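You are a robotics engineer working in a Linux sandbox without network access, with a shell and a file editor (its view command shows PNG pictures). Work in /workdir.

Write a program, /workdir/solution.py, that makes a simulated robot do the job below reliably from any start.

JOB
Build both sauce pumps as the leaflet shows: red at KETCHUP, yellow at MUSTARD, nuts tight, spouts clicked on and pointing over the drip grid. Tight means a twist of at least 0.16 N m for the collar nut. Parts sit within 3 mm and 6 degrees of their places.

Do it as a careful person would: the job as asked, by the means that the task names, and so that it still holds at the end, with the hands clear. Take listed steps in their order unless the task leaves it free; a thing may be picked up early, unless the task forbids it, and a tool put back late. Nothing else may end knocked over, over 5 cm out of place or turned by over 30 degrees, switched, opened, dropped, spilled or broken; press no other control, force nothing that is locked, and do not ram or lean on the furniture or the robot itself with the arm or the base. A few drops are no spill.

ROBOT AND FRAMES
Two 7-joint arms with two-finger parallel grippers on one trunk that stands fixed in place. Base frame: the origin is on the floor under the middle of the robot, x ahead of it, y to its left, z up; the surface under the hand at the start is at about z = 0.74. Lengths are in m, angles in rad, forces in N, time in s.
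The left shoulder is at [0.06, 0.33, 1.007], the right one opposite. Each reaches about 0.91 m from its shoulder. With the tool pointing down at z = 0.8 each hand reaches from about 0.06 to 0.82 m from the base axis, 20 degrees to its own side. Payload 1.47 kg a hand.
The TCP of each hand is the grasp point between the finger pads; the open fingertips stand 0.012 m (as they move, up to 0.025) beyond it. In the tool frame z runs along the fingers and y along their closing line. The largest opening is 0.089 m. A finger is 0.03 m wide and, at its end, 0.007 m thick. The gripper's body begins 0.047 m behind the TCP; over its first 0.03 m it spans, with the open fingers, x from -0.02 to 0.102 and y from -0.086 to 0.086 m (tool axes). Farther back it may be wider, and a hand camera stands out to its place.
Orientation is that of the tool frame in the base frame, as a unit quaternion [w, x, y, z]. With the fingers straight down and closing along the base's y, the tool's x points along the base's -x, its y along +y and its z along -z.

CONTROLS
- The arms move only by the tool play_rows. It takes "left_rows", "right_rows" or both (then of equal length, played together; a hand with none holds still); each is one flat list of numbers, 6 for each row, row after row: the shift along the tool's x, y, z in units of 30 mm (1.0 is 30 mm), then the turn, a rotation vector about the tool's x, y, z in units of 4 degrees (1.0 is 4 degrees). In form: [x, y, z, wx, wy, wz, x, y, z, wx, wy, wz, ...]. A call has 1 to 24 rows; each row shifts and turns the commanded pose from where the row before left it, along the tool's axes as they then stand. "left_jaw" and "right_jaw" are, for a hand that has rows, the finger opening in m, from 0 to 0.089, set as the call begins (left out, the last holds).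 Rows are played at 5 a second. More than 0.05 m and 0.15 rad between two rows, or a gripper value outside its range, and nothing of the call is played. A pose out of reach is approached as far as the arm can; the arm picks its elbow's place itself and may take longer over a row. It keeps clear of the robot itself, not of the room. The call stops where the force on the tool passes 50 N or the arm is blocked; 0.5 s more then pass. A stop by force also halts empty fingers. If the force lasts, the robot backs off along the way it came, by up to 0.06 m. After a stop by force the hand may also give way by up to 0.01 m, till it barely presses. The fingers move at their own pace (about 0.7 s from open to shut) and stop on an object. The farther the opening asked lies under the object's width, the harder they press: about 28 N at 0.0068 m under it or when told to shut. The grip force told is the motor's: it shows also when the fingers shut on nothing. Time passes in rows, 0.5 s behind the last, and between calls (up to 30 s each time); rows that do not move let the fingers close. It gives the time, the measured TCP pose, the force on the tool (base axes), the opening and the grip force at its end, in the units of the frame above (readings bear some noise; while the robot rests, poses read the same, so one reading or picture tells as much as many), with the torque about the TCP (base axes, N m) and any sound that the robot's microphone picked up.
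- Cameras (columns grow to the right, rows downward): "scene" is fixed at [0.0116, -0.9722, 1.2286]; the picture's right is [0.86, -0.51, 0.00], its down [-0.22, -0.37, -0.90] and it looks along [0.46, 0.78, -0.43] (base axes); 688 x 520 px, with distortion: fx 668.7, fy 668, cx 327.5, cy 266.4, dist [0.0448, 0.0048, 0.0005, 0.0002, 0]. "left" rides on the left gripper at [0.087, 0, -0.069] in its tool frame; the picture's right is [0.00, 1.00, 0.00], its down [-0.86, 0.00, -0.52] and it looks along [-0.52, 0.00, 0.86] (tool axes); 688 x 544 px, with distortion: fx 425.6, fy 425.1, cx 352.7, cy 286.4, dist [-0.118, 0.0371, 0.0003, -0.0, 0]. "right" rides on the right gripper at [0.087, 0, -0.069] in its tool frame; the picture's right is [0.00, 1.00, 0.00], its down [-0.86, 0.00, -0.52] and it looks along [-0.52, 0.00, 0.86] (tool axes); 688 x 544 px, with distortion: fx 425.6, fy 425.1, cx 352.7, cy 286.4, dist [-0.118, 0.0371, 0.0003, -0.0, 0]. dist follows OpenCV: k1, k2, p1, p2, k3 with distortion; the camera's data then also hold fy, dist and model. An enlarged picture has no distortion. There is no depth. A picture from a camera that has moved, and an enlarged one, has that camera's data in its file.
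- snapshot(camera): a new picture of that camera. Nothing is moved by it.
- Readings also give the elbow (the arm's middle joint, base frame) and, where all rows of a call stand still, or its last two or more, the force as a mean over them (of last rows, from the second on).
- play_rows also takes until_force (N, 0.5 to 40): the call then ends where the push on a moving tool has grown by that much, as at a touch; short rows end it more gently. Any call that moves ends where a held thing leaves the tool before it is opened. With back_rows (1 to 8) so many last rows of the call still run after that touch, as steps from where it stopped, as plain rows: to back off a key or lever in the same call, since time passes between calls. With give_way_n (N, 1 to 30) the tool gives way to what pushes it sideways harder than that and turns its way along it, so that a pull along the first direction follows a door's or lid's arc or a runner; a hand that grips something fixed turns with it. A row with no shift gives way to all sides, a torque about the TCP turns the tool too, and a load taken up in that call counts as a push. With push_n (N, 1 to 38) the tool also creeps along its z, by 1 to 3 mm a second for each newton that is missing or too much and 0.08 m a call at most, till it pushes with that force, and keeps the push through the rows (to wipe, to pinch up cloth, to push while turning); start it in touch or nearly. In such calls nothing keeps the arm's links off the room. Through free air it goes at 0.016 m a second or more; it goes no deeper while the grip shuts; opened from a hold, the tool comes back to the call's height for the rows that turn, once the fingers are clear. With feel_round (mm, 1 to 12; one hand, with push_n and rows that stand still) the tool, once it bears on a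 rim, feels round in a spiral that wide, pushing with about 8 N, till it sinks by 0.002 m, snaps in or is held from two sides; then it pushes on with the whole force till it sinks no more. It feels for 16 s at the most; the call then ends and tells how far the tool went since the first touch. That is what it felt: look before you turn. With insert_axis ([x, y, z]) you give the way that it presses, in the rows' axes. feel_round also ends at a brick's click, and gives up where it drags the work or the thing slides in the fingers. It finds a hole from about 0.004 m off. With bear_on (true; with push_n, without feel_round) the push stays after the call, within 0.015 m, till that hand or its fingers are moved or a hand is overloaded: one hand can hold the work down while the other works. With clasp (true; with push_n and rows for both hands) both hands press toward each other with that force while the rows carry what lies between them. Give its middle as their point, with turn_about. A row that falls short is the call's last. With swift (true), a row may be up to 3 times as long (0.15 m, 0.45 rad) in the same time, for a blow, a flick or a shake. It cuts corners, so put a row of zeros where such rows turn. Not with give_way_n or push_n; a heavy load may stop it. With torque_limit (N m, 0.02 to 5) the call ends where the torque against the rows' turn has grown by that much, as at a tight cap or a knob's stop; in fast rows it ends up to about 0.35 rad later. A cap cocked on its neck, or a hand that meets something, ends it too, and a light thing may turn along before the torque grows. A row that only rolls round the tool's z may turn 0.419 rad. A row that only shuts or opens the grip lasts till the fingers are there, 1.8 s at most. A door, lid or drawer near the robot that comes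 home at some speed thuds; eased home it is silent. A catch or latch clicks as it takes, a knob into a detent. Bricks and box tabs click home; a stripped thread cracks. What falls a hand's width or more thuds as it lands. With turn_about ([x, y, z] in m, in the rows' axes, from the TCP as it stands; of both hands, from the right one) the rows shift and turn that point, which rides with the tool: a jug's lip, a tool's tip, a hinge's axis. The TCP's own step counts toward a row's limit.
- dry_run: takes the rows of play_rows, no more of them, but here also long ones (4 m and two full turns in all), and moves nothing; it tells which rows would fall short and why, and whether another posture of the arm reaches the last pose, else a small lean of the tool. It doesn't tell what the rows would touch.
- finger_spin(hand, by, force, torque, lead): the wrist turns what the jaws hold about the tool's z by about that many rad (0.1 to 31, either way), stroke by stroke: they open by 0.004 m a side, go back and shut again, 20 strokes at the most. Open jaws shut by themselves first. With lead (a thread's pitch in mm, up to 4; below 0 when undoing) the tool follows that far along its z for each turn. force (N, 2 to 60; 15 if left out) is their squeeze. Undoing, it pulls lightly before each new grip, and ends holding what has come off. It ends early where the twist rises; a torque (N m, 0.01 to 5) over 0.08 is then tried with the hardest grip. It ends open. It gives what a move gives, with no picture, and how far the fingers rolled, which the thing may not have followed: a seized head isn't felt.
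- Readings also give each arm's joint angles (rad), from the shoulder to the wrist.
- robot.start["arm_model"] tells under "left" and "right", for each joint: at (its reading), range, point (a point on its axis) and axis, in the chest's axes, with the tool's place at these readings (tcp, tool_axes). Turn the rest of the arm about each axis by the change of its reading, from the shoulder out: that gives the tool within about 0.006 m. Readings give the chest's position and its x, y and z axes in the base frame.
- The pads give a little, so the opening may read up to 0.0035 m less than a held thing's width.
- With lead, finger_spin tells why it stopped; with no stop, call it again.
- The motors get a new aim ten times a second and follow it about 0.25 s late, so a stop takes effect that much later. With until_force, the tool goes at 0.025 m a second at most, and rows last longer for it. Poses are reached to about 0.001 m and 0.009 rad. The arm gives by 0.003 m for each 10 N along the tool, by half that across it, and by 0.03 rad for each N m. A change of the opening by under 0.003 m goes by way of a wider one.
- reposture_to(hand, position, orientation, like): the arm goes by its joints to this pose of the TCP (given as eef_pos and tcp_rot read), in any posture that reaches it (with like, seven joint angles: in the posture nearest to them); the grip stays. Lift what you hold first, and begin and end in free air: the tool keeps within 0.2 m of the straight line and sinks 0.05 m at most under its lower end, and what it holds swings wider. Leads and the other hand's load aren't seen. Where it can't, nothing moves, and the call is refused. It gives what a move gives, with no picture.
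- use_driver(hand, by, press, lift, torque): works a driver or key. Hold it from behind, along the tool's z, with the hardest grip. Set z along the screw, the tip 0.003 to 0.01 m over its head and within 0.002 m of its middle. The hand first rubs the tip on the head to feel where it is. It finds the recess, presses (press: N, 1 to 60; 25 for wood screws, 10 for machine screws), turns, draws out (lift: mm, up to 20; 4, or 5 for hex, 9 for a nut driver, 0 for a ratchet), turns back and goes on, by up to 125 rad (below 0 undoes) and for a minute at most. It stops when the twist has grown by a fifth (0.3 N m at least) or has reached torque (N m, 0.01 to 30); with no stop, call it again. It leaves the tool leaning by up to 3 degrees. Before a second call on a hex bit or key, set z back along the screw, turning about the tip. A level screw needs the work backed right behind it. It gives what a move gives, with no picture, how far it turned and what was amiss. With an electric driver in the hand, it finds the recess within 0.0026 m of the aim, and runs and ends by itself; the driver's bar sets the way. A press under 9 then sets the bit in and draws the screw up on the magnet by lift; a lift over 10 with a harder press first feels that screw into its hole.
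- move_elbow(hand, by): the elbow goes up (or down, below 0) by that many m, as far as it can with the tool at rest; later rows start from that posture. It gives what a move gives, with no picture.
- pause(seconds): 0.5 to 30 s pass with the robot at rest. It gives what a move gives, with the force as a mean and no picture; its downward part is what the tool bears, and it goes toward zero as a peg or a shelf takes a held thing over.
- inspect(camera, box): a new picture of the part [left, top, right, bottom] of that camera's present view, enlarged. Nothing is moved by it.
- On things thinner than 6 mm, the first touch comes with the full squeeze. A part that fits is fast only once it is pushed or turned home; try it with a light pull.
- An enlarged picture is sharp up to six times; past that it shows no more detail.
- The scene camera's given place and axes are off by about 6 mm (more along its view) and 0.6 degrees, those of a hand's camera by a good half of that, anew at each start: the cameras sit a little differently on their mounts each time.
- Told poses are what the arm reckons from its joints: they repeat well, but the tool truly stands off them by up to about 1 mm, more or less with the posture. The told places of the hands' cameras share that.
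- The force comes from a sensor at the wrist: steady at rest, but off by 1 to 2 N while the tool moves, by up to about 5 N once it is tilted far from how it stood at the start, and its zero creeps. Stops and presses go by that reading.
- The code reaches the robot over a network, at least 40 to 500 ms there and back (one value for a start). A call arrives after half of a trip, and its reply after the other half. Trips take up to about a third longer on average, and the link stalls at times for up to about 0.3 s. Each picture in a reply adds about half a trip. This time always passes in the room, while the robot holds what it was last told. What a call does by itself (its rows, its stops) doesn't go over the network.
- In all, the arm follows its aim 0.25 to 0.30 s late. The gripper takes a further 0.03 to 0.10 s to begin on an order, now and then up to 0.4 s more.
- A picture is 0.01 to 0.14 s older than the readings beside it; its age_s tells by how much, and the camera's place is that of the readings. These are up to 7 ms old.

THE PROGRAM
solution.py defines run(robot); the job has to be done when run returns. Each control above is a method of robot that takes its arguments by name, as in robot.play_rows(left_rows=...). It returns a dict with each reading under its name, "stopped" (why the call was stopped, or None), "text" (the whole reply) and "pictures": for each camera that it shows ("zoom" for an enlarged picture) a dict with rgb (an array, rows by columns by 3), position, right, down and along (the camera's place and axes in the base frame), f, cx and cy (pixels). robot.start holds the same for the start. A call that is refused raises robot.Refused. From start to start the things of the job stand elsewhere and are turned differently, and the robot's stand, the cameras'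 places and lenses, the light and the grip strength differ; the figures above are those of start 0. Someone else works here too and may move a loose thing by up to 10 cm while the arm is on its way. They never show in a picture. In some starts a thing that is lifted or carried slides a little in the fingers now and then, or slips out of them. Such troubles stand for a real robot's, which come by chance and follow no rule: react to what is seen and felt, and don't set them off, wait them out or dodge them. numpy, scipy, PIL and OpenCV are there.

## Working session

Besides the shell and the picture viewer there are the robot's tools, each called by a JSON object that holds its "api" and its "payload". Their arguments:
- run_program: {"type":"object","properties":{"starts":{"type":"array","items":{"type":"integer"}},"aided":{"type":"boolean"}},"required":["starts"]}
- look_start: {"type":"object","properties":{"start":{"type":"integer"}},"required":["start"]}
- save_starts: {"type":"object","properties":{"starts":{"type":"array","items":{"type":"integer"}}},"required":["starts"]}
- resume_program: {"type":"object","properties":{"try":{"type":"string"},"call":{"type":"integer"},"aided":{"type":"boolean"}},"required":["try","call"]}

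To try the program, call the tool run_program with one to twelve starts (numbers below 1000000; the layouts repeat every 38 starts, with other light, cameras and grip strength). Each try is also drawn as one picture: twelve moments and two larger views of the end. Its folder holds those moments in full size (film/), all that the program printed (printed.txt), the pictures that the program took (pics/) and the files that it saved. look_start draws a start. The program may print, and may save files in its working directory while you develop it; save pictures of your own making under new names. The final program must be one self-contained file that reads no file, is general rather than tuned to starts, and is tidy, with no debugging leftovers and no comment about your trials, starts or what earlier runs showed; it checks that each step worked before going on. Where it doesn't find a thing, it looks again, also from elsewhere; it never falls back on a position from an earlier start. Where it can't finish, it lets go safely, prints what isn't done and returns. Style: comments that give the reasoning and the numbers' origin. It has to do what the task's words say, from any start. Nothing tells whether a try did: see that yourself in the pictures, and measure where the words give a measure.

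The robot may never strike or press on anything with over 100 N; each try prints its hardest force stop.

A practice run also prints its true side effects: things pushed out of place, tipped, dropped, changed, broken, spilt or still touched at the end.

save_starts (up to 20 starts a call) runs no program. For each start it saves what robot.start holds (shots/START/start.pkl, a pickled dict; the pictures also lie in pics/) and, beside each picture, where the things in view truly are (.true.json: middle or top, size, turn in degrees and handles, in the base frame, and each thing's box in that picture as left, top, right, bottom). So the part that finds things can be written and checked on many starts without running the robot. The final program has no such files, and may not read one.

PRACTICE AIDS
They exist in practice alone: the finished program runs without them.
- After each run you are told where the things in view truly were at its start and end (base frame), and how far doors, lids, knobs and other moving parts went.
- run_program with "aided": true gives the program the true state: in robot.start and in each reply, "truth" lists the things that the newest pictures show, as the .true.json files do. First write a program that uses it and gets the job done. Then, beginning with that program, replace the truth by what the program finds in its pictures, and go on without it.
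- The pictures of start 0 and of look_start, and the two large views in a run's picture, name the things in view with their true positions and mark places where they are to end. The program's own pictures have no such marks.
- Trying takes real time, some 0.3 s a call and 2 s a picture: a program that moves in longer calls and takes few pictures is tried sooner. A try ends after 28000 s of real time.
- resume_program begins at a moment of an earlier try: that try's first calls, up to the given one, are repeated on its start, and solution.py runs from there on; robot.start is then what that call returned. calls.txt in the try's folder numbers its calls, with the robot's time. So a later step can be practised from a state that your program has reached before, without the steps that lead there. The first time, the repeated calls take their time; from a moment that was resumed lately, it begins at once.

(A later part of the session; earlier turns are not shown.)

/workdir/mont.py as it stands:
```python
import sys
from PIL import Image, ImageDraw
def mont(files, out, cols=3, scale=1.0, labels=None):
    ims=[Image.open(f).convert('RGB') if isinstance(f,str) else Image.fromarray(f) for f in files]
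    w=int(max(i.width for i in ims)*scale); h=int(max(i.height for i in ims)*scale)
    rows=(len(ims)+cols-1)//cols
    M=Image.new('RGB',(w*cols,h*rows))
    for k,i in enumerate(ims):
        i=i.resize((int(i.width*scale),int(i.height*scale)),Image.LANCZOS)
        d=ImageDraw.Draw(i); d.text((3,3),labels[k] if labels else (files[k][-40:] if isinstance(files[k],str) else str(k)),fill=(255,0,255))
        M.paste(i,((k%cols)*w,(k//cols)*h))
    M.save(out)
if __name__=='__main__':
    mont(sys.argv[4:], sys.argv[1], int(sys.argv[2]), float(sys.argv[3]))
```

```bash
cd /workdir && cat src/h_work.py src/i_job.py
```

```text
# ---------------------------------------------------------------- getting about and looking

class Worker:
    """Moves the hands over the bench, and keeps what is known of the bench up to date."""

    def __init__(self, robot):
        self.hands = [Hand(robot, 'right'), Hand(robot, 'left')]
        self.bench = Bench()
        self.planner = Planner(self.bench, self.hands)
        self.parked = []

    def park(self, hand):
        """High up at its own side, out of the other arm's way."""
        if hand not in self.parked:
            side = np.sign(hand.shoulder[1])
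            self.travel(hand, Pose([0.27, 0.58 * side, 1.13], aim(0.9 * side)))
            self.parked.append(hand)

    def go(self, hand, goal, jaw=None):
        """To a pose in free air, once the other hand is out of the way."""
        for other in self.hands:
            if other is not hand:
                self.park(other)
        self.parked = [other for other in self.parked if other is not hand]
        self.travel(hand, goal, jaw)

    def travel(self, hand, goal, jaw=None):
        """Straight if the way is short and clear; else up, over everything by the joints, and down."""
        room, way = self.planner.room(hand, max(hand.width, jaw or 0)), between(hand.target, goal, 0.015)
        short = apart(hand.pose.p, goal.p) < 0.15 and abs(hand.roll(goal) - hand.roll(hand.pose)) < 0.7
        if not short or min(map(room, way)) < min(room(hand.pose), room(goal), 0.015) - 0.002:
            for z in np.arange(min(hand.pose.p[2], goal.p[2]), 1.3, 0.025):
                start, end = (hand.drawn_in(p.at_height(max(z, p.p[2]))) for p in (hand.target, goal))
                first, last = hand.posture(start), hand.posture(end)
                first = hand.joints if first is None else first
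                if last is not None and all(room(hand.forward(first + s * (last - first))[0]) > 0.028
                                            for s in np.linspace(0, 1, 25)):
                    break
            else:
                raise Setback(f'the {hand.side} hand finds no clear way')
            if start.p[2] > hand.pose.p[2] + 0.002:
                hand.move(start)
            hand.swing(end)
        if np.linalg.norm(hand.target.p - goal.p) > 1e-4 or short or jaw:
            hand.move(goal, jaw)

    def overlook(self, hand, x, y, height):
        """A whole picture with the camera about that high over a point of the table."""
        room = self.planner.room(hand, hand.width)
        for z in np.arange(TABLE + height, 1.3, 0.04):
            eye = np.array([x, y, z])
            for tilt in (CAMERA_TILT, 0.35, 0.15):  # near the shoulder the wrist needs the room
                R = aim(hand.bearing(eye), tilt)
                pose = hand.drawn_in(Pose(eye - R @ CAMERA, R)).shifted(-0.001 * level(hand.bearing(eye)))
                if hand.reaches(pose) and room(pose) > 0.028:
                    self.go(hand, pose)
                    return [hand.look()]
        return []

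    def survey(self, hand, height=0.45, rows=3):
        """Overlapping pictures of the hand's half of the table.  From 0.45 m the fingers
        clear everything, the leaflet included, and every spot shows in two or more."""
        ys = (-0.62, -0.14) if hand.side == 'right' else (0.5, 0.06)
        xs, views = np.linspace(0.36, 0.76, rows), []
        for column, y in enumerate(np.linspace(*ys, rows)):
            for x in xs[::-1] if column % 2 else xs:
                views += self.overlook(hand, x, y, height)
        return views

    def calibrate(self, hand, views):
        """Look down on the nearest jar from four sides, by rolling the wrist."""
        for jar in sorted(sight_jars(views), key=lambda pose: apart(pose.p, hand.shoulder))[:2]:
            bearing, top, near = hand.bearing(jar.p), jar.p + SHAPES['jar'].height * UP, []
            for tilt in np.arange(0, 0.7, 0.05):
                lean = turn(tilt * np.cross(level(bearing), UP))
                poses = [Pose(top + 0.1 * lean @ UP, lean @ aim(bearing + k * np.pi / 4)) for k in (-3, -1, 1, 3)]
                if hand.stretch(poses[0]) < REACH - 0.008:
                    break
            above = poses[0].shifted(0.12 * UP - 0.06 * level(bearing))
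            self.go(hand, above)
            for pose in poses:
                hand.move(pose)
                near.append(hand.look())
            hand.move(Pose(above.p, hand.pose.R))
            around = np.concatenate([view.colours(jar @ SHAPES['jar'].visible(circle(52, 0), view.eye - jar.p)[:, :3])
                                     for view in near])
            jar = jar.at_height(TRAY_FLOOR if is_colour('teal', around).mean() > 0.45 else TABLE)
            far = [view for view in views if len(view.colours(top[None])) and apart(view.eye, top) < 0.3]
            mount, quality = calibrate(near, far, jar)
            log('calibrated', hand.side, jar, (mount * 1e3).round(2), round(quality, 2))  #DBG
            if quality > 0.8:
                hand.mount = mount
                for view in views:
                    view.remount(mount)
                return True
        return False

    def take_stock(self):
        """Survey the table with both hands, calibrate their cameras and find all things."""
        views = []
        for hand in self.hands:
            for _ in range(3):
                own = self.survey(hand)
                self.bench.things = list(filter(None, [find_leaflet(views + own)]))
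                if self.calibrate(hand, own):
                    break
            else:
                raise Setback(f'the {hand.side} camera could not be calibrated on a jar')
            views += own
        self.bench.things = list(filter(None, [find_leaflet(views)]))
        self.recognise(views, ['tray', *WANTED])
        return views

    def recognise(self, views, kinds):
        """Add the missing things of these kinds that the views show."""
        eyes = np.array([view.eye for view in views])
        corners = eyes.min(0) - 0.2, eyes.max(0) + 0.2
        coarse, fine = Plan(views, *corners, 0.0024), Plan(views, *corners, 0.0012)
        for kind in kinds:
            count = WANTED.get(kind, 2) - len(self.bench.all(kind))
            if count > 0:
                for thing in self.bench.detect(coarse if kind in ('tray', 'stand', 'grid', 'jar') else fine, kind, count):
                    log('found', thing, thing.pose, versus(thing))  #DBG

    def search(self, near=None):
        """Look for what is missing: round where it was last, then everywhere, then from lower."""
        if near is not None:
            hand = min(self.hands, key=lambda h: apart(h.shoulder, near) + 0.15 * (h in self.parked))
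            spots = near + 0.1 * level(hand.bearing(near) + np.array([1, 3, 5, 7]) * np.pi / 4)
            self.recognise(sum((self.overlook(hand, x, y, 0.3) for x, y, _ in spots), []), WANTED)
        for height, rows in ((0.45, 3), (0.3, 4)):
            if LENIENT and near is not None: break  #DBG
            if self.bench.missing():
                self.recognise(sum((self.survey(hand, height, rows) for hand in self.hands), []), WANTED)

    def vantage(self, hand, R, focus, shape, pose):
        """A pose, with the axes R if it can be, from which most of a shape shows, from near by."""
        room, options = self.planner.room(hand, hand.width), []
        screens = finger_solids(hand.width)
        if hand.thing:
            screens += [Solid(hand.hold @ s.pose, s.half + 0.002, s.is_round) for s in hand.thing.shape.solids]
        whole = sum(map(len, shape.edges)) or 80
        for handicap, axes in ((0.0, R), (0.25, aim(hand.bearing(focus), 0.4))):
            for ahead, _, distance in lattice([0.0, 0.02, 0.045], [0], [0.07, 0.1, 0.13, 0.17, 0.22]):
                tool = Pose(focus - axes @ [ahead, 0, distance], axes)
                if hand.reaches(tool) and room(tool) > 0.015:
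                    lens = hand.lens_at(tool)
                    points = shape.outline(pose, lens.eye)[:, :3]
                    pixels = lens.project(points)
                    shown = ((pixels > 15) & (pixels < np.array(lens.rgb.shape[1::-1]) - 15)).all(1)
                    for screen in screens:
                        shown &= ~screen.hides(tool.inverse() @ points, CAMERA)
                    options.append((shown.sum() / whole - 1.5 * distance - handicap, tool))
        if not options:
            raise Setback(f'the {hand.side} hand has no room to look')
        return max(options, key=lambda option: option[0])[1]

    def measure(self, hand, thing, R, focus=None, leeway=None):
        """Look at a thing from close by and update its pose.  Tells whether it was there."""
        focus = thing.pose @ (thing.shape.height * UP) if focus is None else focus
        shape = self.bench.as_seen(thing, focus)
        self.go(hand, self.vantage(hand, R, focus, shape, thing.pose))
        outline = shape.outline(thing.pose, hand.lens_at(hand.pose).eye)[:, :3]
        view = hand.look((outline[:, None] + lattice([-0.01, 0.01], [-0.01, 0.01], [0])).reshape(-1, 3))
        if hand.thing:
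            view.cover(hand.thing.shape.solids, hand.pose @ hand.hold, 0.004)
        pose = thing.pose
        # Round parts are searched finely throughout: their rims lie close enough to be mixed up.
        for half, step in ((0.0075, 0.0015), (0.0016, 0.0004)) if thing.kind in PERIOD else ((0.0075, 0.0003),):
            yaws = spread(half / 0.08, step / 0.08) if thing.kind in PERIOD else [0.0]
            shifts = lattice(spread(half, step), spread(half, step), [0])
            pose = scan([view], shape, [pose.turned(yaw * UP, focus) for yaw in yaws], shifts, step)
        leeway = leeway or [0.01, 0.01, 0, 0, 0, 0.1 * (thing.kind in PERIOD)]
        pose, (share,) = fit([view], shape, right_slat([view], pose) if thing.kind == 'grid' else pose, leeway, Pose(focus))
        colour = colour_of([view], shape, pose, 0.3)
        log(f'  measure {thing} c{view.number} share {share:.2f} {colour}', pose, 'moved', ((pose.p - thing.pose.p) * 1e3).round(1), versus(thing, pose)); note(kind=thing.kind, pose=pose, before=thing.pose, what='measure', share=share)  #DBG
        if LENIENT and (off := truth_off(thing, thing.pose)) is not None and np.linalg.norm(off[:2]) < 0.008 and abs(off[2]) < 0.003 and (share < 0.45 or not colour or np.linalg.norm(truth_off(thing, pose)[:2]) > 0.0028):  #DBG
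            log('  LENIENT', off * 1e3); thing.pose = thing.pose.shifted(off * [1, 1, 0] + [-0.0004, 0.0008, 0]); return True  #DBG
        if share < 0.45 or not colour or thing.colour not in (None, colour):
            return False
        thing.pose = pose
        return True

    def find_held(self, hand, shape):
        """A picture of the held part, the pose in which a shape fits it there, and how well.
        On the pads the part can slide and pitch, but hardly move otherwise."""
        before, kind = hand.pose @ hand.hold, hand.thing.kind
        view = hand.look(np.concatenate([before @ solid.corners(0.008) for solid in hand.thing.shape.solids]))
        pivot, pose = hand.pose @ Pose((fingertip(hand.width) - 0.005) * UP), before
        for half, step in ((0.01, 0.001), (0.0012, 0.0003)):
            pitches = spread(half * 20, step * 20)
            shifts = lattice(spread(half, step), [0], spread(half, step)) @ pivot.R.T
            pose = scan([view], shape, [pose.turned(a * pivot.R[:, 1], pivot.p) for a in pitches], shifts, step)
        leeway = [0.005, 0.0005, 0.005, 0.01, 0.05, 0.02 * (kind in PERIOD)]
        kept, slid = (fit([view], shape, start, leeway, pivot) for start in (before, pose))
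        pose, (share,) = slid if slid[1] > kept[1] + 0.1 else kept
        change = hand.pose.inverse() @ pose @ hand.hold.inverse()  #DBG
        log(f'  held {hand.thing} c{view.number} share {kept[1][0]:.2f}/{slid[1][0]:.2f} foot', (((hand.pose.inverse() @ pose).p - hand.hold.p) * 1e3).round(1), 'grip', ((change @ (hand.pose.inverse() @ pivot.p) - hand.pose.inverse() @ pivot.p) * 1e3).round(1), 'turn', np.degrees(rotvec(change.R)).round(1), 'fit', versus(hand.thing, pose), 'dead', versus(hand.thing, hand.pose @ hand.hold)); note(kind=hand.thing.kind, pose=pose, before=hand.pose @ hand.hold, what='ref' if shape is hand.thing.shape else 'gauge', share=share)  #DBG
        return view, pose, share

    def memorise(self, hand):
        """Note how the part looks in the fingers while its pose is still known.  The ball's
        mirror images and the spring's like coils would mislead, and their seats forgive a slide."""
        hand.likeness = None
        if hand.thing.kind not in ('ball', 'spring'):
            view, pose, _ = self.find_held(hand, hand.thing.shape)
            hand.likeness = Likeness(view, hand.thing.shape, pose, hand.pose @ hand.hold)

    def gauge(self, hand):
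        """Follow a slide in the fingers.  Under 1.5 mm the picture is no surer than the grip."""
        if hand.likeness and len(hand.likeness.rows) > 20:
            _, pose, share = self.find_held(hand, hand.likeness)
            hold, corners = hand.pose.inverse() @ pose, hand.thing.shape.corners
            if share > 0.45 and np.abs(hold @ corners - hand.hold @ corners).max() > 0.0015:
                hand.hold = hold


# ---------------------------------------------------------------- the job

# The leaflet's steps in their order.  on: what the part is centred on.  Then the height of its
# foot over the table where it can first touch, where the fingers let go, and where it rests.
# Ball and spring are let go at the cylinder's mouth, which is narrower than a finger.
Step = namedtuple('Step', 'on entry release rest')
STEPS = {
    'grid': Step('stand', 66, 8, 8),
    'jar': Step('stand', 66, 8, 8),
    'lid': Step('jar', 108, 101, 101),
    'cylinder': Step('lid', 123, 31, 31),
    'ball': Step('cylinder', 143, 143.5, 35),
    'spring': Step('cylinder', 143, 110.5, 36.5),
    'plunger': Step('cylinder', 143, 92, 92),
    'nut': Step('plunger', 192, 143.5, 135),
    'ring': Step('plunger', 192, 148.5, 148.5),
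    'spout': Step('plunger', 192, 180, 180),
}
NUT_HOME = TABLE + 0.1295  # the nut's foot once it is screwed down
PATIENCE = 6               # setbacks at one step before it is given up
PATIENCE = 2  #DBG
TIGHT = 0.18               # N m; the task's 0.16 and the wrist sensor's noise


class Pump:
    def __init__(self, colour, x):
        self.colour, self.x = colour, x  # its well's place along the stand
        self.parts = {}


class Job(Worker):
    def __init__(self, robot):
        super().__init__(robot)
        self.pumps, self.done, self.last_seen = [], [], None

    @property
    def stand(self):
        return self.bench.all('stand')[0]

    def read_labels(self, views):
        """KETCHUP is printed on red and MUSTARD on yellow, on the wall in front of each well."""
        stand, votes = self.stand.pose, 0
        for look_again in (False, True):
            if look_again:
                front = stand @ [0, -0.2, 0]
< truncated lines 265-360 >
... self.pumps if p.colour == thing.colour), pump)
        plan = self.planner.relay(thing, self.goal(thing.kind, pump), self.foresee(thing.kind))
        if not plan:
            raise Setback(f'no hand can move the {thing}')
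        _, spot, route = plan
        log(f'RELAY {thing}', thing.pose, '->', spot.pose, route.hand.side, route.grasp, round(plan[0], 2))  #DBG
        self.pick(thing, route)
        self.set_down(route.hand, spot.pose @ spun(route.last_spin), route.opening)

    # Building.

    def insert(self, pump, route):
        """Measure what the held part goes into, and lower it there."""
        hand, kind = route.hand, route.hand.thing.kind
        step, spin = STEPS[kind], spun(route.last_spin)
        base = pump.parts.get(step.on, self.stand)
        for _ in range(2):
            seat = self.seat(kind, pump, step.entry) @ spin
            if not self.measure(hand, base, (seat @ route.grasp).R, seat.p if kind != 'grid' else seat.at_height(0.755).p):
                raise Setback(f'the {base} is not where it was seen')
            self.gauge(hand)
            goal = self.goal(kind, pump)
            home = goal.pose @ spin @ hand.hold.inverse()
            self.go(hand, home.shifted(goal.rise * UP))
            log('  above', hand.pose @ hand.hold, versus(hand.thing, hand.pose @ hand.hold))  #DBG
            if self.press_home(hand, hand.aimed(home)):
                return self.centre(hand, pump)
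            hand.move(hand.target.at_height(home.p[2] + goal.rise))
        raise Setback(f'the {hand.thing} does not go in')

    def press_home(self, hand, home):
        """Down to the pose.  Where the part catches, try round about, lifting it for each try:
        a sliding search would only drag the loosely seated parts along."""
        kind = hand.thing.kind
        beyond = {'ball': 0.0, 'spring': 0.0, 'nut': 0.008, 'spout': 0.006}.get(kind, 0.0015)
        pattern = [r * level(a) for r, n in ((0.0012, 5), (0.0025, 9)) for a in np.arange(n) * 4 * np.pi / n]
        tries, deepest = [np.zeros(3)], np.inf
        while tries:
            aim_at = home.shifted(tries.pop(0))
            if deepest < np.inf:
                hand.follow([hand.target.shifted(0.003 * UP), aim_at.at_height(hand.target.p[2] + 0.003)], still=0)
            hand.lower(aim_at.shifted(-beyond * UP))
            left = hand.pose.p[2] - home.p[2]
            log(f'  depth left {left * 1e3:.1f}', ((aim_at.p - home.p) * 1e3).round(1))  #DBG
            if left < 0.002:
                return True
            if left < deepest - 0.004:
                home, deepest, tries = aim_at, left, list(pattern)
        return False

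    def centre(self, hand, pump):
        """Jar, lid and cylinder each have 1.5 mm of play; keep that from adding up."""
        off = (self.seat('jar', pump, 0).p - (hand.pose @ hand.hold).p) * [1, 1, 0]
        if hand.thing.kind in ('lid', 'cylinder', 'plunger', 'spout') and np.linalg.norm(off) > 0.001:
            hand.lower(hand.target.shifted(off))

    def look_into(self, hand, pump):
        """What lies in a pump's cylinder.  From above, the ball is a plain disc, brighter than
        the floor round it; the spring, mirrored in that disc, shows as a spiral."""
        mouth = self.seat('ball', pump, STEPS['ball'].entry).p
        R = aim(hand.bearing(mouth), CAMERA_TILT)
        self.go(hand, Pose(mouth + 0.17 * UP - R @ CAMERA, R))
        view = hand.look(mouth + lattice([-0.02, 0.02], [-0.02, 0.02], [0]))
        log(f'  bore c{view.number}'); note(kind='bore', pose=Pose(mouth), what='bore')  #DBG
        return ['ball', 'spring']

    def check_seat(self, hand, thing, pump):
        """Whether a picture shows the part where it belongs."""
        seat = self.seat(thing.kind, pump, STEPS[thing.kind].rest)
        if thing.kind in ('ball', 'spring'):
            thing.pose = seat
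            return thing.kind in self.look_into(hand, pump)
        thing.pose = Pose(thing.pose.p, turn(thing.pose.yaw * UP)).at_height(seat.p[2])
        seen = self.measure(hand, thing, hand.pose.R)
        log('  seat', seen, ((thing.pose.p - seat.p) * 1e3).round(1), 'well', ((thing.pose.p - self.seat('jar', pump, 0).p) * 1e3)[:2].round(1), round(np.degrees(wrap(thing.pose.yaw - seat.yaw)), 1))  #DBG
        if thing.kind == 'cylinder': pump.parts['cylinder'] = thing; self.look_into(hand, pump); del pump.parts['cylinder']  #DBG
        return seen

    def choose(self, kind, pump):
        """The loose part that is the handiest for this pump, and its route if there is a direct one."""
        others = [p for p in self.pumps if p is not pump and kind not in p.parts and kind != 'grid']
        options = []
        for thing in self.loose(kind, pump.colour):
            route = self.planner.route(thing, Place(thing.pose), self.goal(kind, pump), GRIPS[kind].lean)
            cost = route.cost if route else 5.0
            for other in others if not thing.colour else ():  # mind what that leaves for the other pump
                rival = self.planner.route(thing, Place(thing.pose), self.goal(kind, other), GRIPS[kind].lean)
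                cost -= rival.cost if rival else 5.0
            options.append((cost, thing, route))
        if not options:
            raise Setback(f'no {kind} was found')
        return min(options, key=lambda option: option[0])[1:]

    def fit_part(self, kind, pump):
        if kind in ('jar', 'cylinder', 'plunger') and not any(kind in p.parts for p in self.pumps):  # these add height
            while thing := self.hemmed_in(list(STEPS)[list(STEPS).index(kind) + 1:]):
                self.relay(thing, pump)
        thing, route = self.choose(kind, pump)
        if not route:
            reachable = self.planner.route(thing, Place(thing.pose), None)
            return self.relay(thing if reachable else self.planner.blocker(thing) or thing, pump)
        log(f'ROUTE {thing}', thing.pose, route.hand.side, route.grasp, f'cost {route.cost:.2f} opening {route.opening}')  #DBG
        self.pick(thing, route)
        self.insert(pump, route)
        self.let_go(route.hand, route.opening)
        if not self.check_seat(route.hand, thing, pump):
            self.forget(thing)
            raise Setback(f'the {thing} is not on its seat')
        thing.pump, pump.parts[kind] = pump, thing

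    # The collar nut.  The cylinder is not keyed to the lid and turns along unless it is pressed
    # down, and the nut slides in a grip from 20 N on.  So the fingertips turn it from on top.

    def strokes(self, nut):
        """A hand, and the longest clockwise run of poses in which its fingertips stand on the nut."""
        top = nut.pose @ (nut.shape.height * UP)
        for tilt in (0.0, 0.1, 0.2, 0.3, 0.45):
            for hand in sorted(self.hands, key=lambda h: apart(h.shoulder, top)):
                room, runs = self.planner.room(hand, 0.029, nut, nut.pose), [[]]
                for heading in hand.bearing(top) + np.arange(1.7, -1.7, -0.14):
                    R = aim(heading, tilt)
                    pose = Pose(top - R @ [-0.015 * (tilt > 0), 0, fingertip(0.029)], R)
                    if hand.reaches(pose.shifted(0.01 * UP)) and room(pose) > 0.005:
                        runs[-1].append(pose)
                    else:
                        runs.append([])
                if max(map(len, runs)) > 10:
                    return hand, max(runs, key=len)
        raise Setback('no hand has room to turn the nut')

    def twist(self, hand, start, angles, pushes):
        """One stroke under a push.  Gives the nut's height at its end and the twist then felt."""
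        idle_force, idle_moment = hand.force, hand.moment
        if not hand.lower(start.shifted(-0.02 * UP), 3.0):
            raise Setback('the fingertips did not find the nut')
        touch = hand.target
        for push in pushes:
            # A push bends the arm outward; give way by its 1.3 N/mm so as not to shove the stand.
            sideways_force = (hand.force - idle_force) * [1, 1, 0]
            hand.follow([hand.target.shifted(np.clip(sideways_force / 1300, -0.004, 0.004))], still=2, push_n=push)
        tips = np.array([-0.015 * (start.R[2, 0] > 0.05), 0, fingertip(hand.width)])
        hand.follow([hand.target.turned(-a * UP, hand.target @ tips) for a in angles], still=0, push_n=pushes[-1])
        axis = hand.pose @ tips
        felt = (hand.moment - idle_moment + np.cross(hand.pose.p - axis, hand.force - idle_force))[2]
        # The push has taken the command about 0.7 mm deeper for each newton; unbend the same way.
        hand.target = hand.target.shifted(-0.0007 * pushes[-1] * UP)
        end = touch.turned(-angles[-1] * UP, touch @ tips)
        hand.follow(between(hand.target, end, 0.01) + [end.shifted(0.01 * UP)])
        if hand.stopped:
            hand.move(end.shifted(0.01 * UP))
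        log(f'  stroke foot {axis[2] - 0.019:.4f} twist {felt:.3f}', axis, [(t['name'][-3:], t['centre'], t['yaw']) for t in TRUTH if apart(np.array(t['centre']), axis) < 0.02 and t['name'][-3:] in ('nut', 'der', 'lid')])  #DBG
        return axis[2] - SHAPES['nut'].height, felt

    def tighten(self, pump):
        nut = pump.parts['nut']
        hand, poses = self.strokes(nut)
        start, foot, sweep = poses[0], nut.pose.p[2], 0.14 * (len(poses) - 1)
        log('NUT', hand.side, start, sweep)  #DBG
        self.go(hand, start.shifted(0.055 * UP), 0.029)  # over the plunger's rod
        hand.move(start.shifted(0.012 * UP))
        axis, pressed = nut.pose.p, 0
        for _ in range(int(45 / sweep)):  # it is down after three turns; allow for seven
            hover = start.shifted((foot - nut.pose.p[2] + 0.008) * UP)
            back = (hover.yaw - hand.target.yaw + 0.5) % (2 * np.pi) - 0.5
            hand.follow([hover.turned(-a * UP, axis) for a in np.linspace(back, 0, int(abs(back) / 0.13) + 2)])
            down = foot < NUT_HOME + 0.0007
            if down:
                foot, felt = self.twist(hand, hover, np.arange(1, 25) * 0.04, (12, 24, 36, 36))
                pressed += felt > TIGHT
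            else:
                foot, felt = self.twist(hand, hover, np.arange(1, len(poses)) * 0.14, (12, 12))
            if pressed == 2:
                break
        hand.move(hand.target.shifted(0.055 * UP))
        nut.pose = nut.pose.at_height(foot)
        if pressed < 2:
            raise Setback('the nut does not come tight')
        nut.pose = nut.pose.at_height(NUT_HOME)
        self.measure(hand, nut, hand.pose.R)
        log('  off the well', ((nut.pose.p - self.seat('jar', pump, 0).p) * 1e3).round(1))  #DBG
        pump.parts['tight nut'] = nut

    # Going on after a setback.

    def empty_hands(self):
        for hand in self.hands:
            if hand.thing and hand.width < 0.5 * GRIPS[hand.thing.kind].width * MM:
                hand.thing, self.last_seen = None, hand.pose.p
                hand.move(hand.target.shifted(0.03 * UP))
            if hand.thing:
                opening = GRIPS[hand.thing.kind].openings[-1] * MM
                hand.thing.pose = hand.pose @ hand.hold
                for spot in self.planner.spots(hand.thing, hand.pose.p):
                    spin = self.planner.best_spin(hand, hand.thing, spot, hand.hold.inverse(), opening)[1]
                    if spin is not None:
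                        self.set_down(hand, spot.pose @ spun(spin), opening)
                        break

    def recover(self):
        self.empty_hands()
        if self.last_seen is not None:
            near, self.last_seen = self.last_seen, None
            self.search(near)

    def achieve(self, name, pump, action, *arguments):
        """Repeat an action until the pump has that part.  A round may only clear the way."""
        log(f'STEP {name} {pump.colour} c{CALLS[0]} cpu {time.process_time():.0f} wall {time.time() - T0:.0f}'); checkpoint(self)  #DBG
        setbacks = 0
        for _ in range(15):
            if name in pump.parts or setbacks == PATIENCE:
                break
            try:
                self.recover()
                action(*arguments)
            except Setback as setback:
                log('SETBACK', setback)  #DBG
                print(f'{name} of the {pump.colour} pump: {setback}')
                setbacks += 1
        if name not in pump.parts:
            raise Setback(f'gave up on the {name} of the {pump.colour} pump')

    def build(self):
        if not self.pumps:
            views = self.take_stock()
            if self.bench.missing():
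                self.search()
            if not self.bench.all('stand'):
                raise Setback('the stand was not found')
            self.read_labels(views)
        for kind in STEPS:
            for pump in self.pumps[:1] if kind == 'grid' else self.pumps:
                self.achieve(kind, pump, self.fit_part, kind, pump)
                if kind == 'nut':
                    self.achieve('tight nut', pump, self.tighten, pump)


def checkpoint(job):  #DBG
    plain = lambda t: dict(kind=t.kind, p=t.pose.p, R=t.pose.R, colour=t.colour, pump=t.pump and t.pump.colour, solids=[(s.pose.p, s.pose.R, s.half, s.is_round) for s in t.shape.solids] if t.kind in ('tray', 'leaflet') else None)  #DBG
    pickle.dump(dict(calls=CALLS[0], things=[plain(t) for t in job.bench.things], pumps=[(p.colour, p.x, list(p.parts)) for p in job.pumps], mounts=[h.mount for h in job.hands], parked=[h.side for h in job.parked]), open(f'state{CALLS[0]}.pkl', 'wb'))  #DBG
def restore(job, S):  #DBG
    CALLS[0] = S['calls']; job.pumps = [Pump(c, x) for c, x, _ in S['pumps']]; job.parked = [h for h in job.hands if h.side in S['parked']]  #DBG
    for h, m in zip(job.hands, S['mounts']): h.mount = m  #DBG
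    for d in S['things']:  #DBG
        t = Thing(d['kind'], Pose(d['p'], d['R']), d['colour'], d['solids'] and Shape([Solid(Pose(p, R), h, r) for p, R, h, r in d['solids']], [])); job.bench.things.append(t)  #DBG
        for p, (_, _, names) in zip(job.pumps, S['pumps']):  #DBG
            if d['pump'] == p.colour: t.pump = p; p.parts.update({n: t for n in names if n.split()[-1] == t.kind})  #DBG
RESUME = None  #DBG
def run(robot):
    if RESUME:  #DBG
        robot.start = pickle.load(open(RESUME.rsplit('/', 1)[0] + '/start.pkl', 'rb'))  #DBG
    pickle.dump(dict(robot.start), open('start.pkl', 'wb'))  #DBG
    job = Job(robot)
    if RESUME:  #DBG
        restore(job, pickle.load(open(RESUME, 'rb'))); r = job.hands[0].call('pause', seconds=0.5); job.hands[1].read(r)  #DBG
    try:
        job.build()
        print('Both pumps are built.')
    except Setback as setback:
        print(f'Not done: {setback}.')
    except Exception: log(traceback.format_exc()); return  #DBG
    try:
        job.empty_hands()
        for hand in job.hands:
            job.park(hand)
    except Setback as setback:
        print(f'The hands are not put away: {setback}.')
    log('END', [list(p.parts) for p in job.pumps], f'cpu {time.process_time():.0f}')  #DBG
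```

```bash
cd /workdir && sed -n 38,150p src/i_job.py; cat dev/mk.sh dev/sub.py dev/off2.py dev/show.py; ls runs | tail -20; nproc
```

```text
    @property
    def stand(self):
        return self.bench.all('stand')[0]

    def read_labels(self, views):
        """KETCHUP is printed on red and MUSTARD on yellow, on the wall in front of each well."""
        stand, votes = self.stand.pose, 0
        for look_again in (False, True):
            if look_again:
                front = stand @ [0, -0.2, 0]
                views = self.overlook(min(self.hands, key=lambda h: apart(h.shoulder, front)), *front[:2], 0.35)
            for side in (-1, 1):
                label = stand @ (lattice(side * WELL_X + spread(36, 4), [-31], [37, 46, 55]) * MM)
                for view in self.bench.views_of(views, label.mean(0) - 0.004 * stand.R[:, 1]):
                    rgb = view.colours(label)
                    votes += side * (is_colour('red', rgb).sum() - is_colour('yellow', rgb).sum())
            log('labels', votes)  #DBG
            if abs(votes) > 30:
                self.pumps = [Pump('red', np.sign(votes) * WELL_X), Pump('yellow', -np.sign(votes) * WELL_X)]
                return
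        raise Setback('the labels on the stand could not be read')

    def seat(self, kind, pump, height):
        """A part's pose at that height over its seat: on what it goes into, as last measured."""
        stand, base = self.stand.pose, pump.parts.get(STEPS[kind].on)
        point = stand @ (np.array([0, RECESS_Y, 0] if kind == 'grid' else [pump.x, WELL_Y, 0]) * MM)
        R = stand.R @ turn(-np.pi / 2 * UP) if kind == 'spout' else stand.R
        return Pose(base.pose @ (base.shape.height * UP) if base else point, R).at_height(TABLE + height * MM)

    def goal(self, kind, pump):
        step = STEPS[kind]
        return Place(self.seat(kind, pump, step.release), (step.entry - step.release + 14) * MM)

    def loose(self, kind, colour=None):
        return [t for t in self.bench.all(kind) if not t.pump and t.colour in (None, colour or t.colour)]

    # Taking and setting down.

    def pick(self, thing, route):
        hand, grip = route.hand, GRIPS[thing.kind]
        if not self.measure(hand, thing, (thing.pose @ spun(route.first_spin) @ route.grasp).R):
            self.forget(thing)
            raise Setback(f'the {thing} is not where it was seen')
        pose = thing.pose @ spun(route.first_spin) @ route.grasp
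        above = pose.shifted((thing.shape.height - grip.tips[0] * MM + 0.01) * UP)
        self.go(hand, above, route.opening)
        if hand.lower(pose) and hand.pose.p[2] > pose.p[2] + 0.0025:
            hand.move(above)
            raise Setback(f'the fingers met something at the {thing}')
        hand.set_jaw(0.0)
        if abs(hand.width - grip.width * MM) > 0.003:
            hand.set_jaw(route.opening)
            hand.move(above)
            raise Setback(f'the fingers did not close on the {thing}')
        # The fingers centre the part along their closing line; along the pads it stays put.
        hand.hold = hand.pose.inverse() @ thing.pose @ spun(route.first_spin)
        hand.hold.p[1] = route.grasp.inverse().p[1]
        hand.thing = thing
        self.bench.things.remove(thing)
        self.memorise(hand)
        hand.move(hand.target.shifted(0.035 * UP))  # clear of the trays' rims and holders

    def let_go(self, hand, opening):
        thing, hand.thing = hand.thing, None
        thing.pose = hand.pose @ hand.hold
        self.bench.things.append(thing)
        hand.set_jaw(opening)
        hand.move(hand.target.shifted((thing.shape.height - GRIPS[thing.kind].tips[0] * MM + 0.012) * UP))

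    def forget(self, thing):
        self.bench.things.remove(thing)
        self.last_seen = thing.pose.p

    def set_down(self, hand, pose, opening):
        """Stand the held part at a free place."""
        thing = hand.thing
        self.go(hand, pose.shifted(0.035 * UP) @ hand.hold.inverse())
        self.gauge(hand)
        goal = pose @ hand.hold.inverse()
        hand.move(goal.shifted(0.02 * UP))
        hand.lower(goal.shifted(-0.0015 * UP), 3.0)
        self.let_go(hand, opening)
        thing.pose = pose

    def foresee(self, kind):
        """A planner for the table as it will be once that step is done."""
        kinds = list(STEPS)[:list(STEPS).index(kind) + 1]
        built = [Thing(k, self.seat(k, pump, STEPS[k].rest)) for k in kinds for pump in self.pumps]
        return Planner(Bench([t for t in self.bench.things if t.kind not in kinds] + built), self.hands)

    def hemmed_in(self, steps):
        """A part to move now, because the growing pumps will make it, or one behind it, hard to reach."""
        for kind in steps:
            later = self.foresee(kind)
            for thing in self.loose(kind):
                then = later.route(thing, Place(thing.pose), None)
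                if not then or then.cost > 2.5:
                    now = self.planner.route(thing, Place(thing.pose), None)
                    if now and (not then or now.cost < then.cost - 1):
                        return thing
                    if not then and (other := self.planner.blocker(thing)):
                        return other

    def relay(self, thing, pump):
        """Move a part to where a hand can take it in a way that suits its seat."""
        pump = next((p for p in self.pumps if p.colour == thing.colour), pump)
        plan = self.planner.relay(thing, self.goal(thing.kind, pump), self.foresee(thing.kind))
        if not plan:
            raise Setback(f'no hand can move the {thing}')
        _, spot, route = plan
        log(f'RELAY {thing}', thing.pose, '->', spot.pose, route.hand.side, route.grasp, round(plan[0], 2))  #DBG
        self.pick(thing, route)
        self.set_down(route.hand, spot.pose @ spun(route.last_spin), route.opening)
#!/bin/bash
# mk.sh [resume-state-path] | final
cd /workdir
if [ "$1" = final ]; then cat src/*.py | grep -v '#DBG$' > solution.py
else cat src/*.py > solution.py; [ -n "$1" ] && sed -i "s|^RESUME = None|RESUME = '/workdir/$1'|" solution.py; fi
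python3 -m py_compile solution.py && wc -l solution.py
def sub(f,*pairs):
    f='/workdir/src/'+f; s=open(f).read()
    for a,b in pairs:
        assert a in s,(f,a)
        s=s.replace(a,b)
    open(f,'w').write(s)
def cut(f,a,b,new):
    f='/workdir/src/'+f; s=open(f).read(); i=s.index(a); j=s.index(b,i) if b else len(s)
    open(f,'w').write(s[:i]+new+s[j:])
import glob, json, sys, os, re
sys.path.insert(0,'/workdir')
from mont import mont
os.chdir('/workdir')
for f in sorted(glob.glob('/workdir/src/*.py')): exec(compile(open(f).read(),f,'exec'))
def log(*a): print(*a)
STARTS=[0,1,2,3,4,5,6,7,9,10,17,18]
M0={'right':np.array([0.739,-0.783,-5.96,3.4842,-5.8495,-3.3948])*1e-3,'left':np.array([-1.3492,0.9469,7.3325,1.8042,1.0737,0.5131])*1e-3}
def loadv(f,mount=None):
    d=pickle.load(open(f,'rb'))
    if 'picture' in d:
        d['picture']['rgb']=cv2.imdecode(d['picture']['rgb'],1)
        v=View(d['picture'],d['mount'] if mount is None else mount); p,R,w=d['tool']; v.note=d.get('note')
    else:
        pos,ax=d['told']
        v=View(dict(rgb=cv2.imdecode(d['rgb'],1),position=pos,right=ax[:,0],down=ax[:,1],along=ax[:,2],f=d['f'][0],fy=d['f'][1],cx=d['c'][0],cy=d['c'][1],dist=d['dist']),np.zeros(6) if mount is None else mount)
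        p,R,w=d['tool']
    v.tool=Pose(p,R); v.width=w; v.cover(finger_solids(w),v.tool); v.name=os.path.basename(f); v.side='left' if 'left' in v.name else 'right'
    return v
def runviews(s,pat='',run='021'): return [loadv(f) for f in sorted(glob.glob(f'/workdir/runs/{run}_start{s}/v*.pkl')) if re.search(pat,os.path.basename(f))]
def runtruth(s,run='021'): return pickle.load(open(f'/workdir/runs/{run}_start{s}/truth.pkl','rb'))
def tfoot(t): return np.r_[t['centre'][:2], t['centre'][2]-t['size'][2]/2]
def draw(v,items,k=1,img=None):
    img=cv2.resize(v.rgb,None,fx=k,fy=k,interpolation=cv2.INTER_CUBIC) if img is None else img
    for shape,pose in items:
        for u,w in v.project(shape.outline(pose,v.eye)[:,:3]):
            if abs(u)<2000 and abs(w)<2000: cv2.circle(img,(int(round(((u+.5)*k-.5)*8)),int(round(((w+.5)*k-.5)*8))),5,(255,0,255),-1,cv2.LINE_AA,3)
    return img
def residuals(v,shape,pose):
    eye=pose.inverse()@v.eye; out=[]
    for e in shape.edges[:6]+[s.flanks(eye) for s in shape.flanks]:
        e=shape.visible(e,eye)
        if len(e)<3: out.append('-'); continue
        E=np.c_[pose@e[:,:3],e[:,3:]@pose.R.T]
        found,n,hit,clear=find_edges(v,E,3); px=v.project(E[:,:3])
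        rad=unit(e[:,:3]*[1,1,0])@pose.R.T
        g=((v.project(E[:,:3]+1e-3*rad)-px)*n).sum(1); miss=((found-px)*n).sum(1)
        m=hit&(np.abs(g)>0.5)
        out.append(f'{np.median(miss[m]/g[m]):+.2f}±{np.std(miss[m]/g[m]):.2f}({m.sum()}/{clear.sum()})' if m.sum()>2 else '-')
    return ' '.join(out)
def calviews(s,pat=''):
    M=pickle.load(open('/workdir/dev/mounts.pkl','rb')); vs=runviews(s,pat)
    for v in vs: v.remount(M[s,v.side])
    return vs
def rect(views,pose,hx,hy,z,res):
    xs,ys=spread(hx,res),spread(hy,res)[::-1]
    G=pose@np.stack(list(np.meshgrid(xs,ys))+[np.full((len(ys),len(xs)),z)],-1); tot=0; W=1e-6
    for v in views:
        rgb,ok=v.sample(v.project(G)); w=(ok*np.exp(-(apart(G,v.eye)/0.2)**2))[...,None]; tot=tot+rgb*w; W=W+w
    return tot/W
def ruler(img,hx,hy,res,step=0.01):
    img=np.ascontiguousarray(np.clip(img,0,255).astype(np.uint8)); H,W=img.shape[:2]
    for x in spread(hx,step):
        u=int(round(W//2+x/res)); cv2.line(img,(u,0),(u,6),(255,0,255),1)
        if round(x/step)%2==0: cv2.putText(img,str(round(x*1e3)),(u-10,18),0,0.35,(255,0,255))
    for y in spread(hy,step):
        w=int(round(H//2-y/res)); cv2.line(img,(0,w),(6,w),(255,0,255),1)
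        if round(y/step)%2==0: cv2.putText(img,str(round(y*1e3)),(8,w+4),0,0.35,(255,0,255))
    return img
def tune(make,par,cases,leeway=[.01,.01,0,0,0,.05],iters=4,span=3,prior=1.0):
    """cases: (views,pose). make(**par)->Shape. Joint GN on params with per-case planar pose."""
    names=list(par); x=np.array([par[n] for n in names],float); x0=x.copy(); poses=[c[1] for c in cases]
    def rows(S,eye): return np.concatenate(S.edges+[s.flanks(eye) for s in S.flanks])
    for it in range(iters):
        S=make(**dict(zip(names,x))); Sd=[make(**dict(zip(names,x+1e-6*d))) for d in np.eye(len(x))]
        H=np.eye(len(x))/prior**2; g=(x0-x)/prior**2; Q=[]
        for i,(vs,_) in enumerate(cases):
            poses[i],q=fit(vs,S,poses[i],leeway); P=poses[i]; Q.append(np.sort(q)[-2:].mean())
            n=len(x); Hc=np.zeros((n+6,n+6)); gc=np.zeros(n+6); Hc[n:,n:]=np.diag(1/(np.array(leeway)+1e-7)**2)
            for v in vs:
                eye=P.inverse()@v.eye; e=rows(S,eye); vis=~np.any([s.hides(e[:,:3],eye) for s in S.solids],0)
                E=np.c_[P@e[:,:3],e[:,3:]@P.R.T][vis]; f,nn,hit,_=find_edges(v,E,span if it<2 else 2); px=v.project(E[:,:3]); miss=((f-px)*nn).sum(1)
                J=[]
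                for s2 in Sd:
                    e2=rows(s2,eye); J.append(((v.project(P@e2[vis,:3])-px)*nn).sum(1)/1e-6 if len(e2)==len(e) else 0*miss)
                J+=[((v.project(E[:,:3]+1e-5*m)-px)*nn).sum(1)/1e-5 for m in list(np.eye(3))+[np.cross(a,E[:,:3]-P.p) for a in np.eye(3)]]
                J=np.stack(J,1); w=hit/(1+(miss/(1.0 if it<2 else .6))**2); Hc+=J.T@(J*w[:,None]); gc+=J.T@(w*miss)
            K=Hc[:n,n:]@np.linalg.inv(Hc[n:,n:]); H+=Hc[:n,:n]-K@Hc[n:,:n]; g+=gc[:n]-K@gc[n:]
        x=x+np.linalg.solve(H,g)
    print(' '.join(f'{n}={a:.2f}±{s:.2f}' for n,a,s in zip(names,x,np.sqrt(np.diag(np.linalg.inv(H))))),'q',np.round(np.percentile(Q,[0,50,100]),2))
    return dict(zip(names,x)),poses
_SH={}
def rundir(run): return run if str(run).startswith('/') else (glob.glob(f'/workdir/runs/{run}') + glob.glob(f'/workdir/runs/{run}*'))[0]
def shots(run):
    d=rundir(run)
    if d not in _SH: _SH[d]={s['call']:s for s in pickle.load(open(d+'/shots.pkl','rb'))}
    return _SH[d]
def shot(run,call):
    d=rundir(run); s=shots(run)[call]; fs=sorted([f for f in glob.glob(f'{d}/pics/*.png') if not os.path.basename(f).startswith('000')],key=lambda f:int(os.path.basename(f).split('_')[0])); f=fs[list(shots(run)).index(call)-len(shots(run))]
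    P=json.load(open(f[:-4]+'.json')); P['rgb']=cv2.imread(f)[...,::-1].copy()
    v=View(P,s['mount']); v.tool=Pose(*s['tool'][:2]); v.width=s['tool'][2]; v.cover(finger_solids(v.width),v.tool); v.s=s; v.side=s['side']; v.number=call
    return v
def loadstate(run,call):
    S=pickle.load(open(f'{rundir(run)}/state{call}.pkl','rb'))
    class R: start=pickle.load(open(f'{rundir(run)}/start.pkl','rb'))
    job=Job(R); restore(job,S); return job
exec(open('/workdir/dev/off2.py').read())
ims=[]
for a in sys.argv[1:]:
    run,c=a.split(':'); v=shot(run,int(c.rstrip('b'))); s=v.s
    P=Pose(*s['before' if c.endswith('b') else 'pose']) if 'pose' in s else None
    im=draw(v,[(SHAPES[s['kind']],P)] if P and s['kind'] in SHAPES else []); im=cv2.resize(im,None,fx=0.66,fy=0.66,interpolation=cv2.INTER_AREA); cv2.putText(im,a,(2,12),0,0.45,(255,0,255)); ims.append(im)
while len(ims)%3: ims.append(ims[0]*0)
cv2.imwrite('v/a.png',np.vstack([np.hstack(ims[i:i+3]) for i in range(0,len(ims),3)])[...,::-1])
021_start7
021_start9
022_start0
022_start2
022_start9
023_start9
024_start1
024_start11
024_start13
024_start14
024_start17
024_start3
024_start5
024_start9
025_start9
026_start9
027_start1
027_start11
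027_start13
027_start2
2
```

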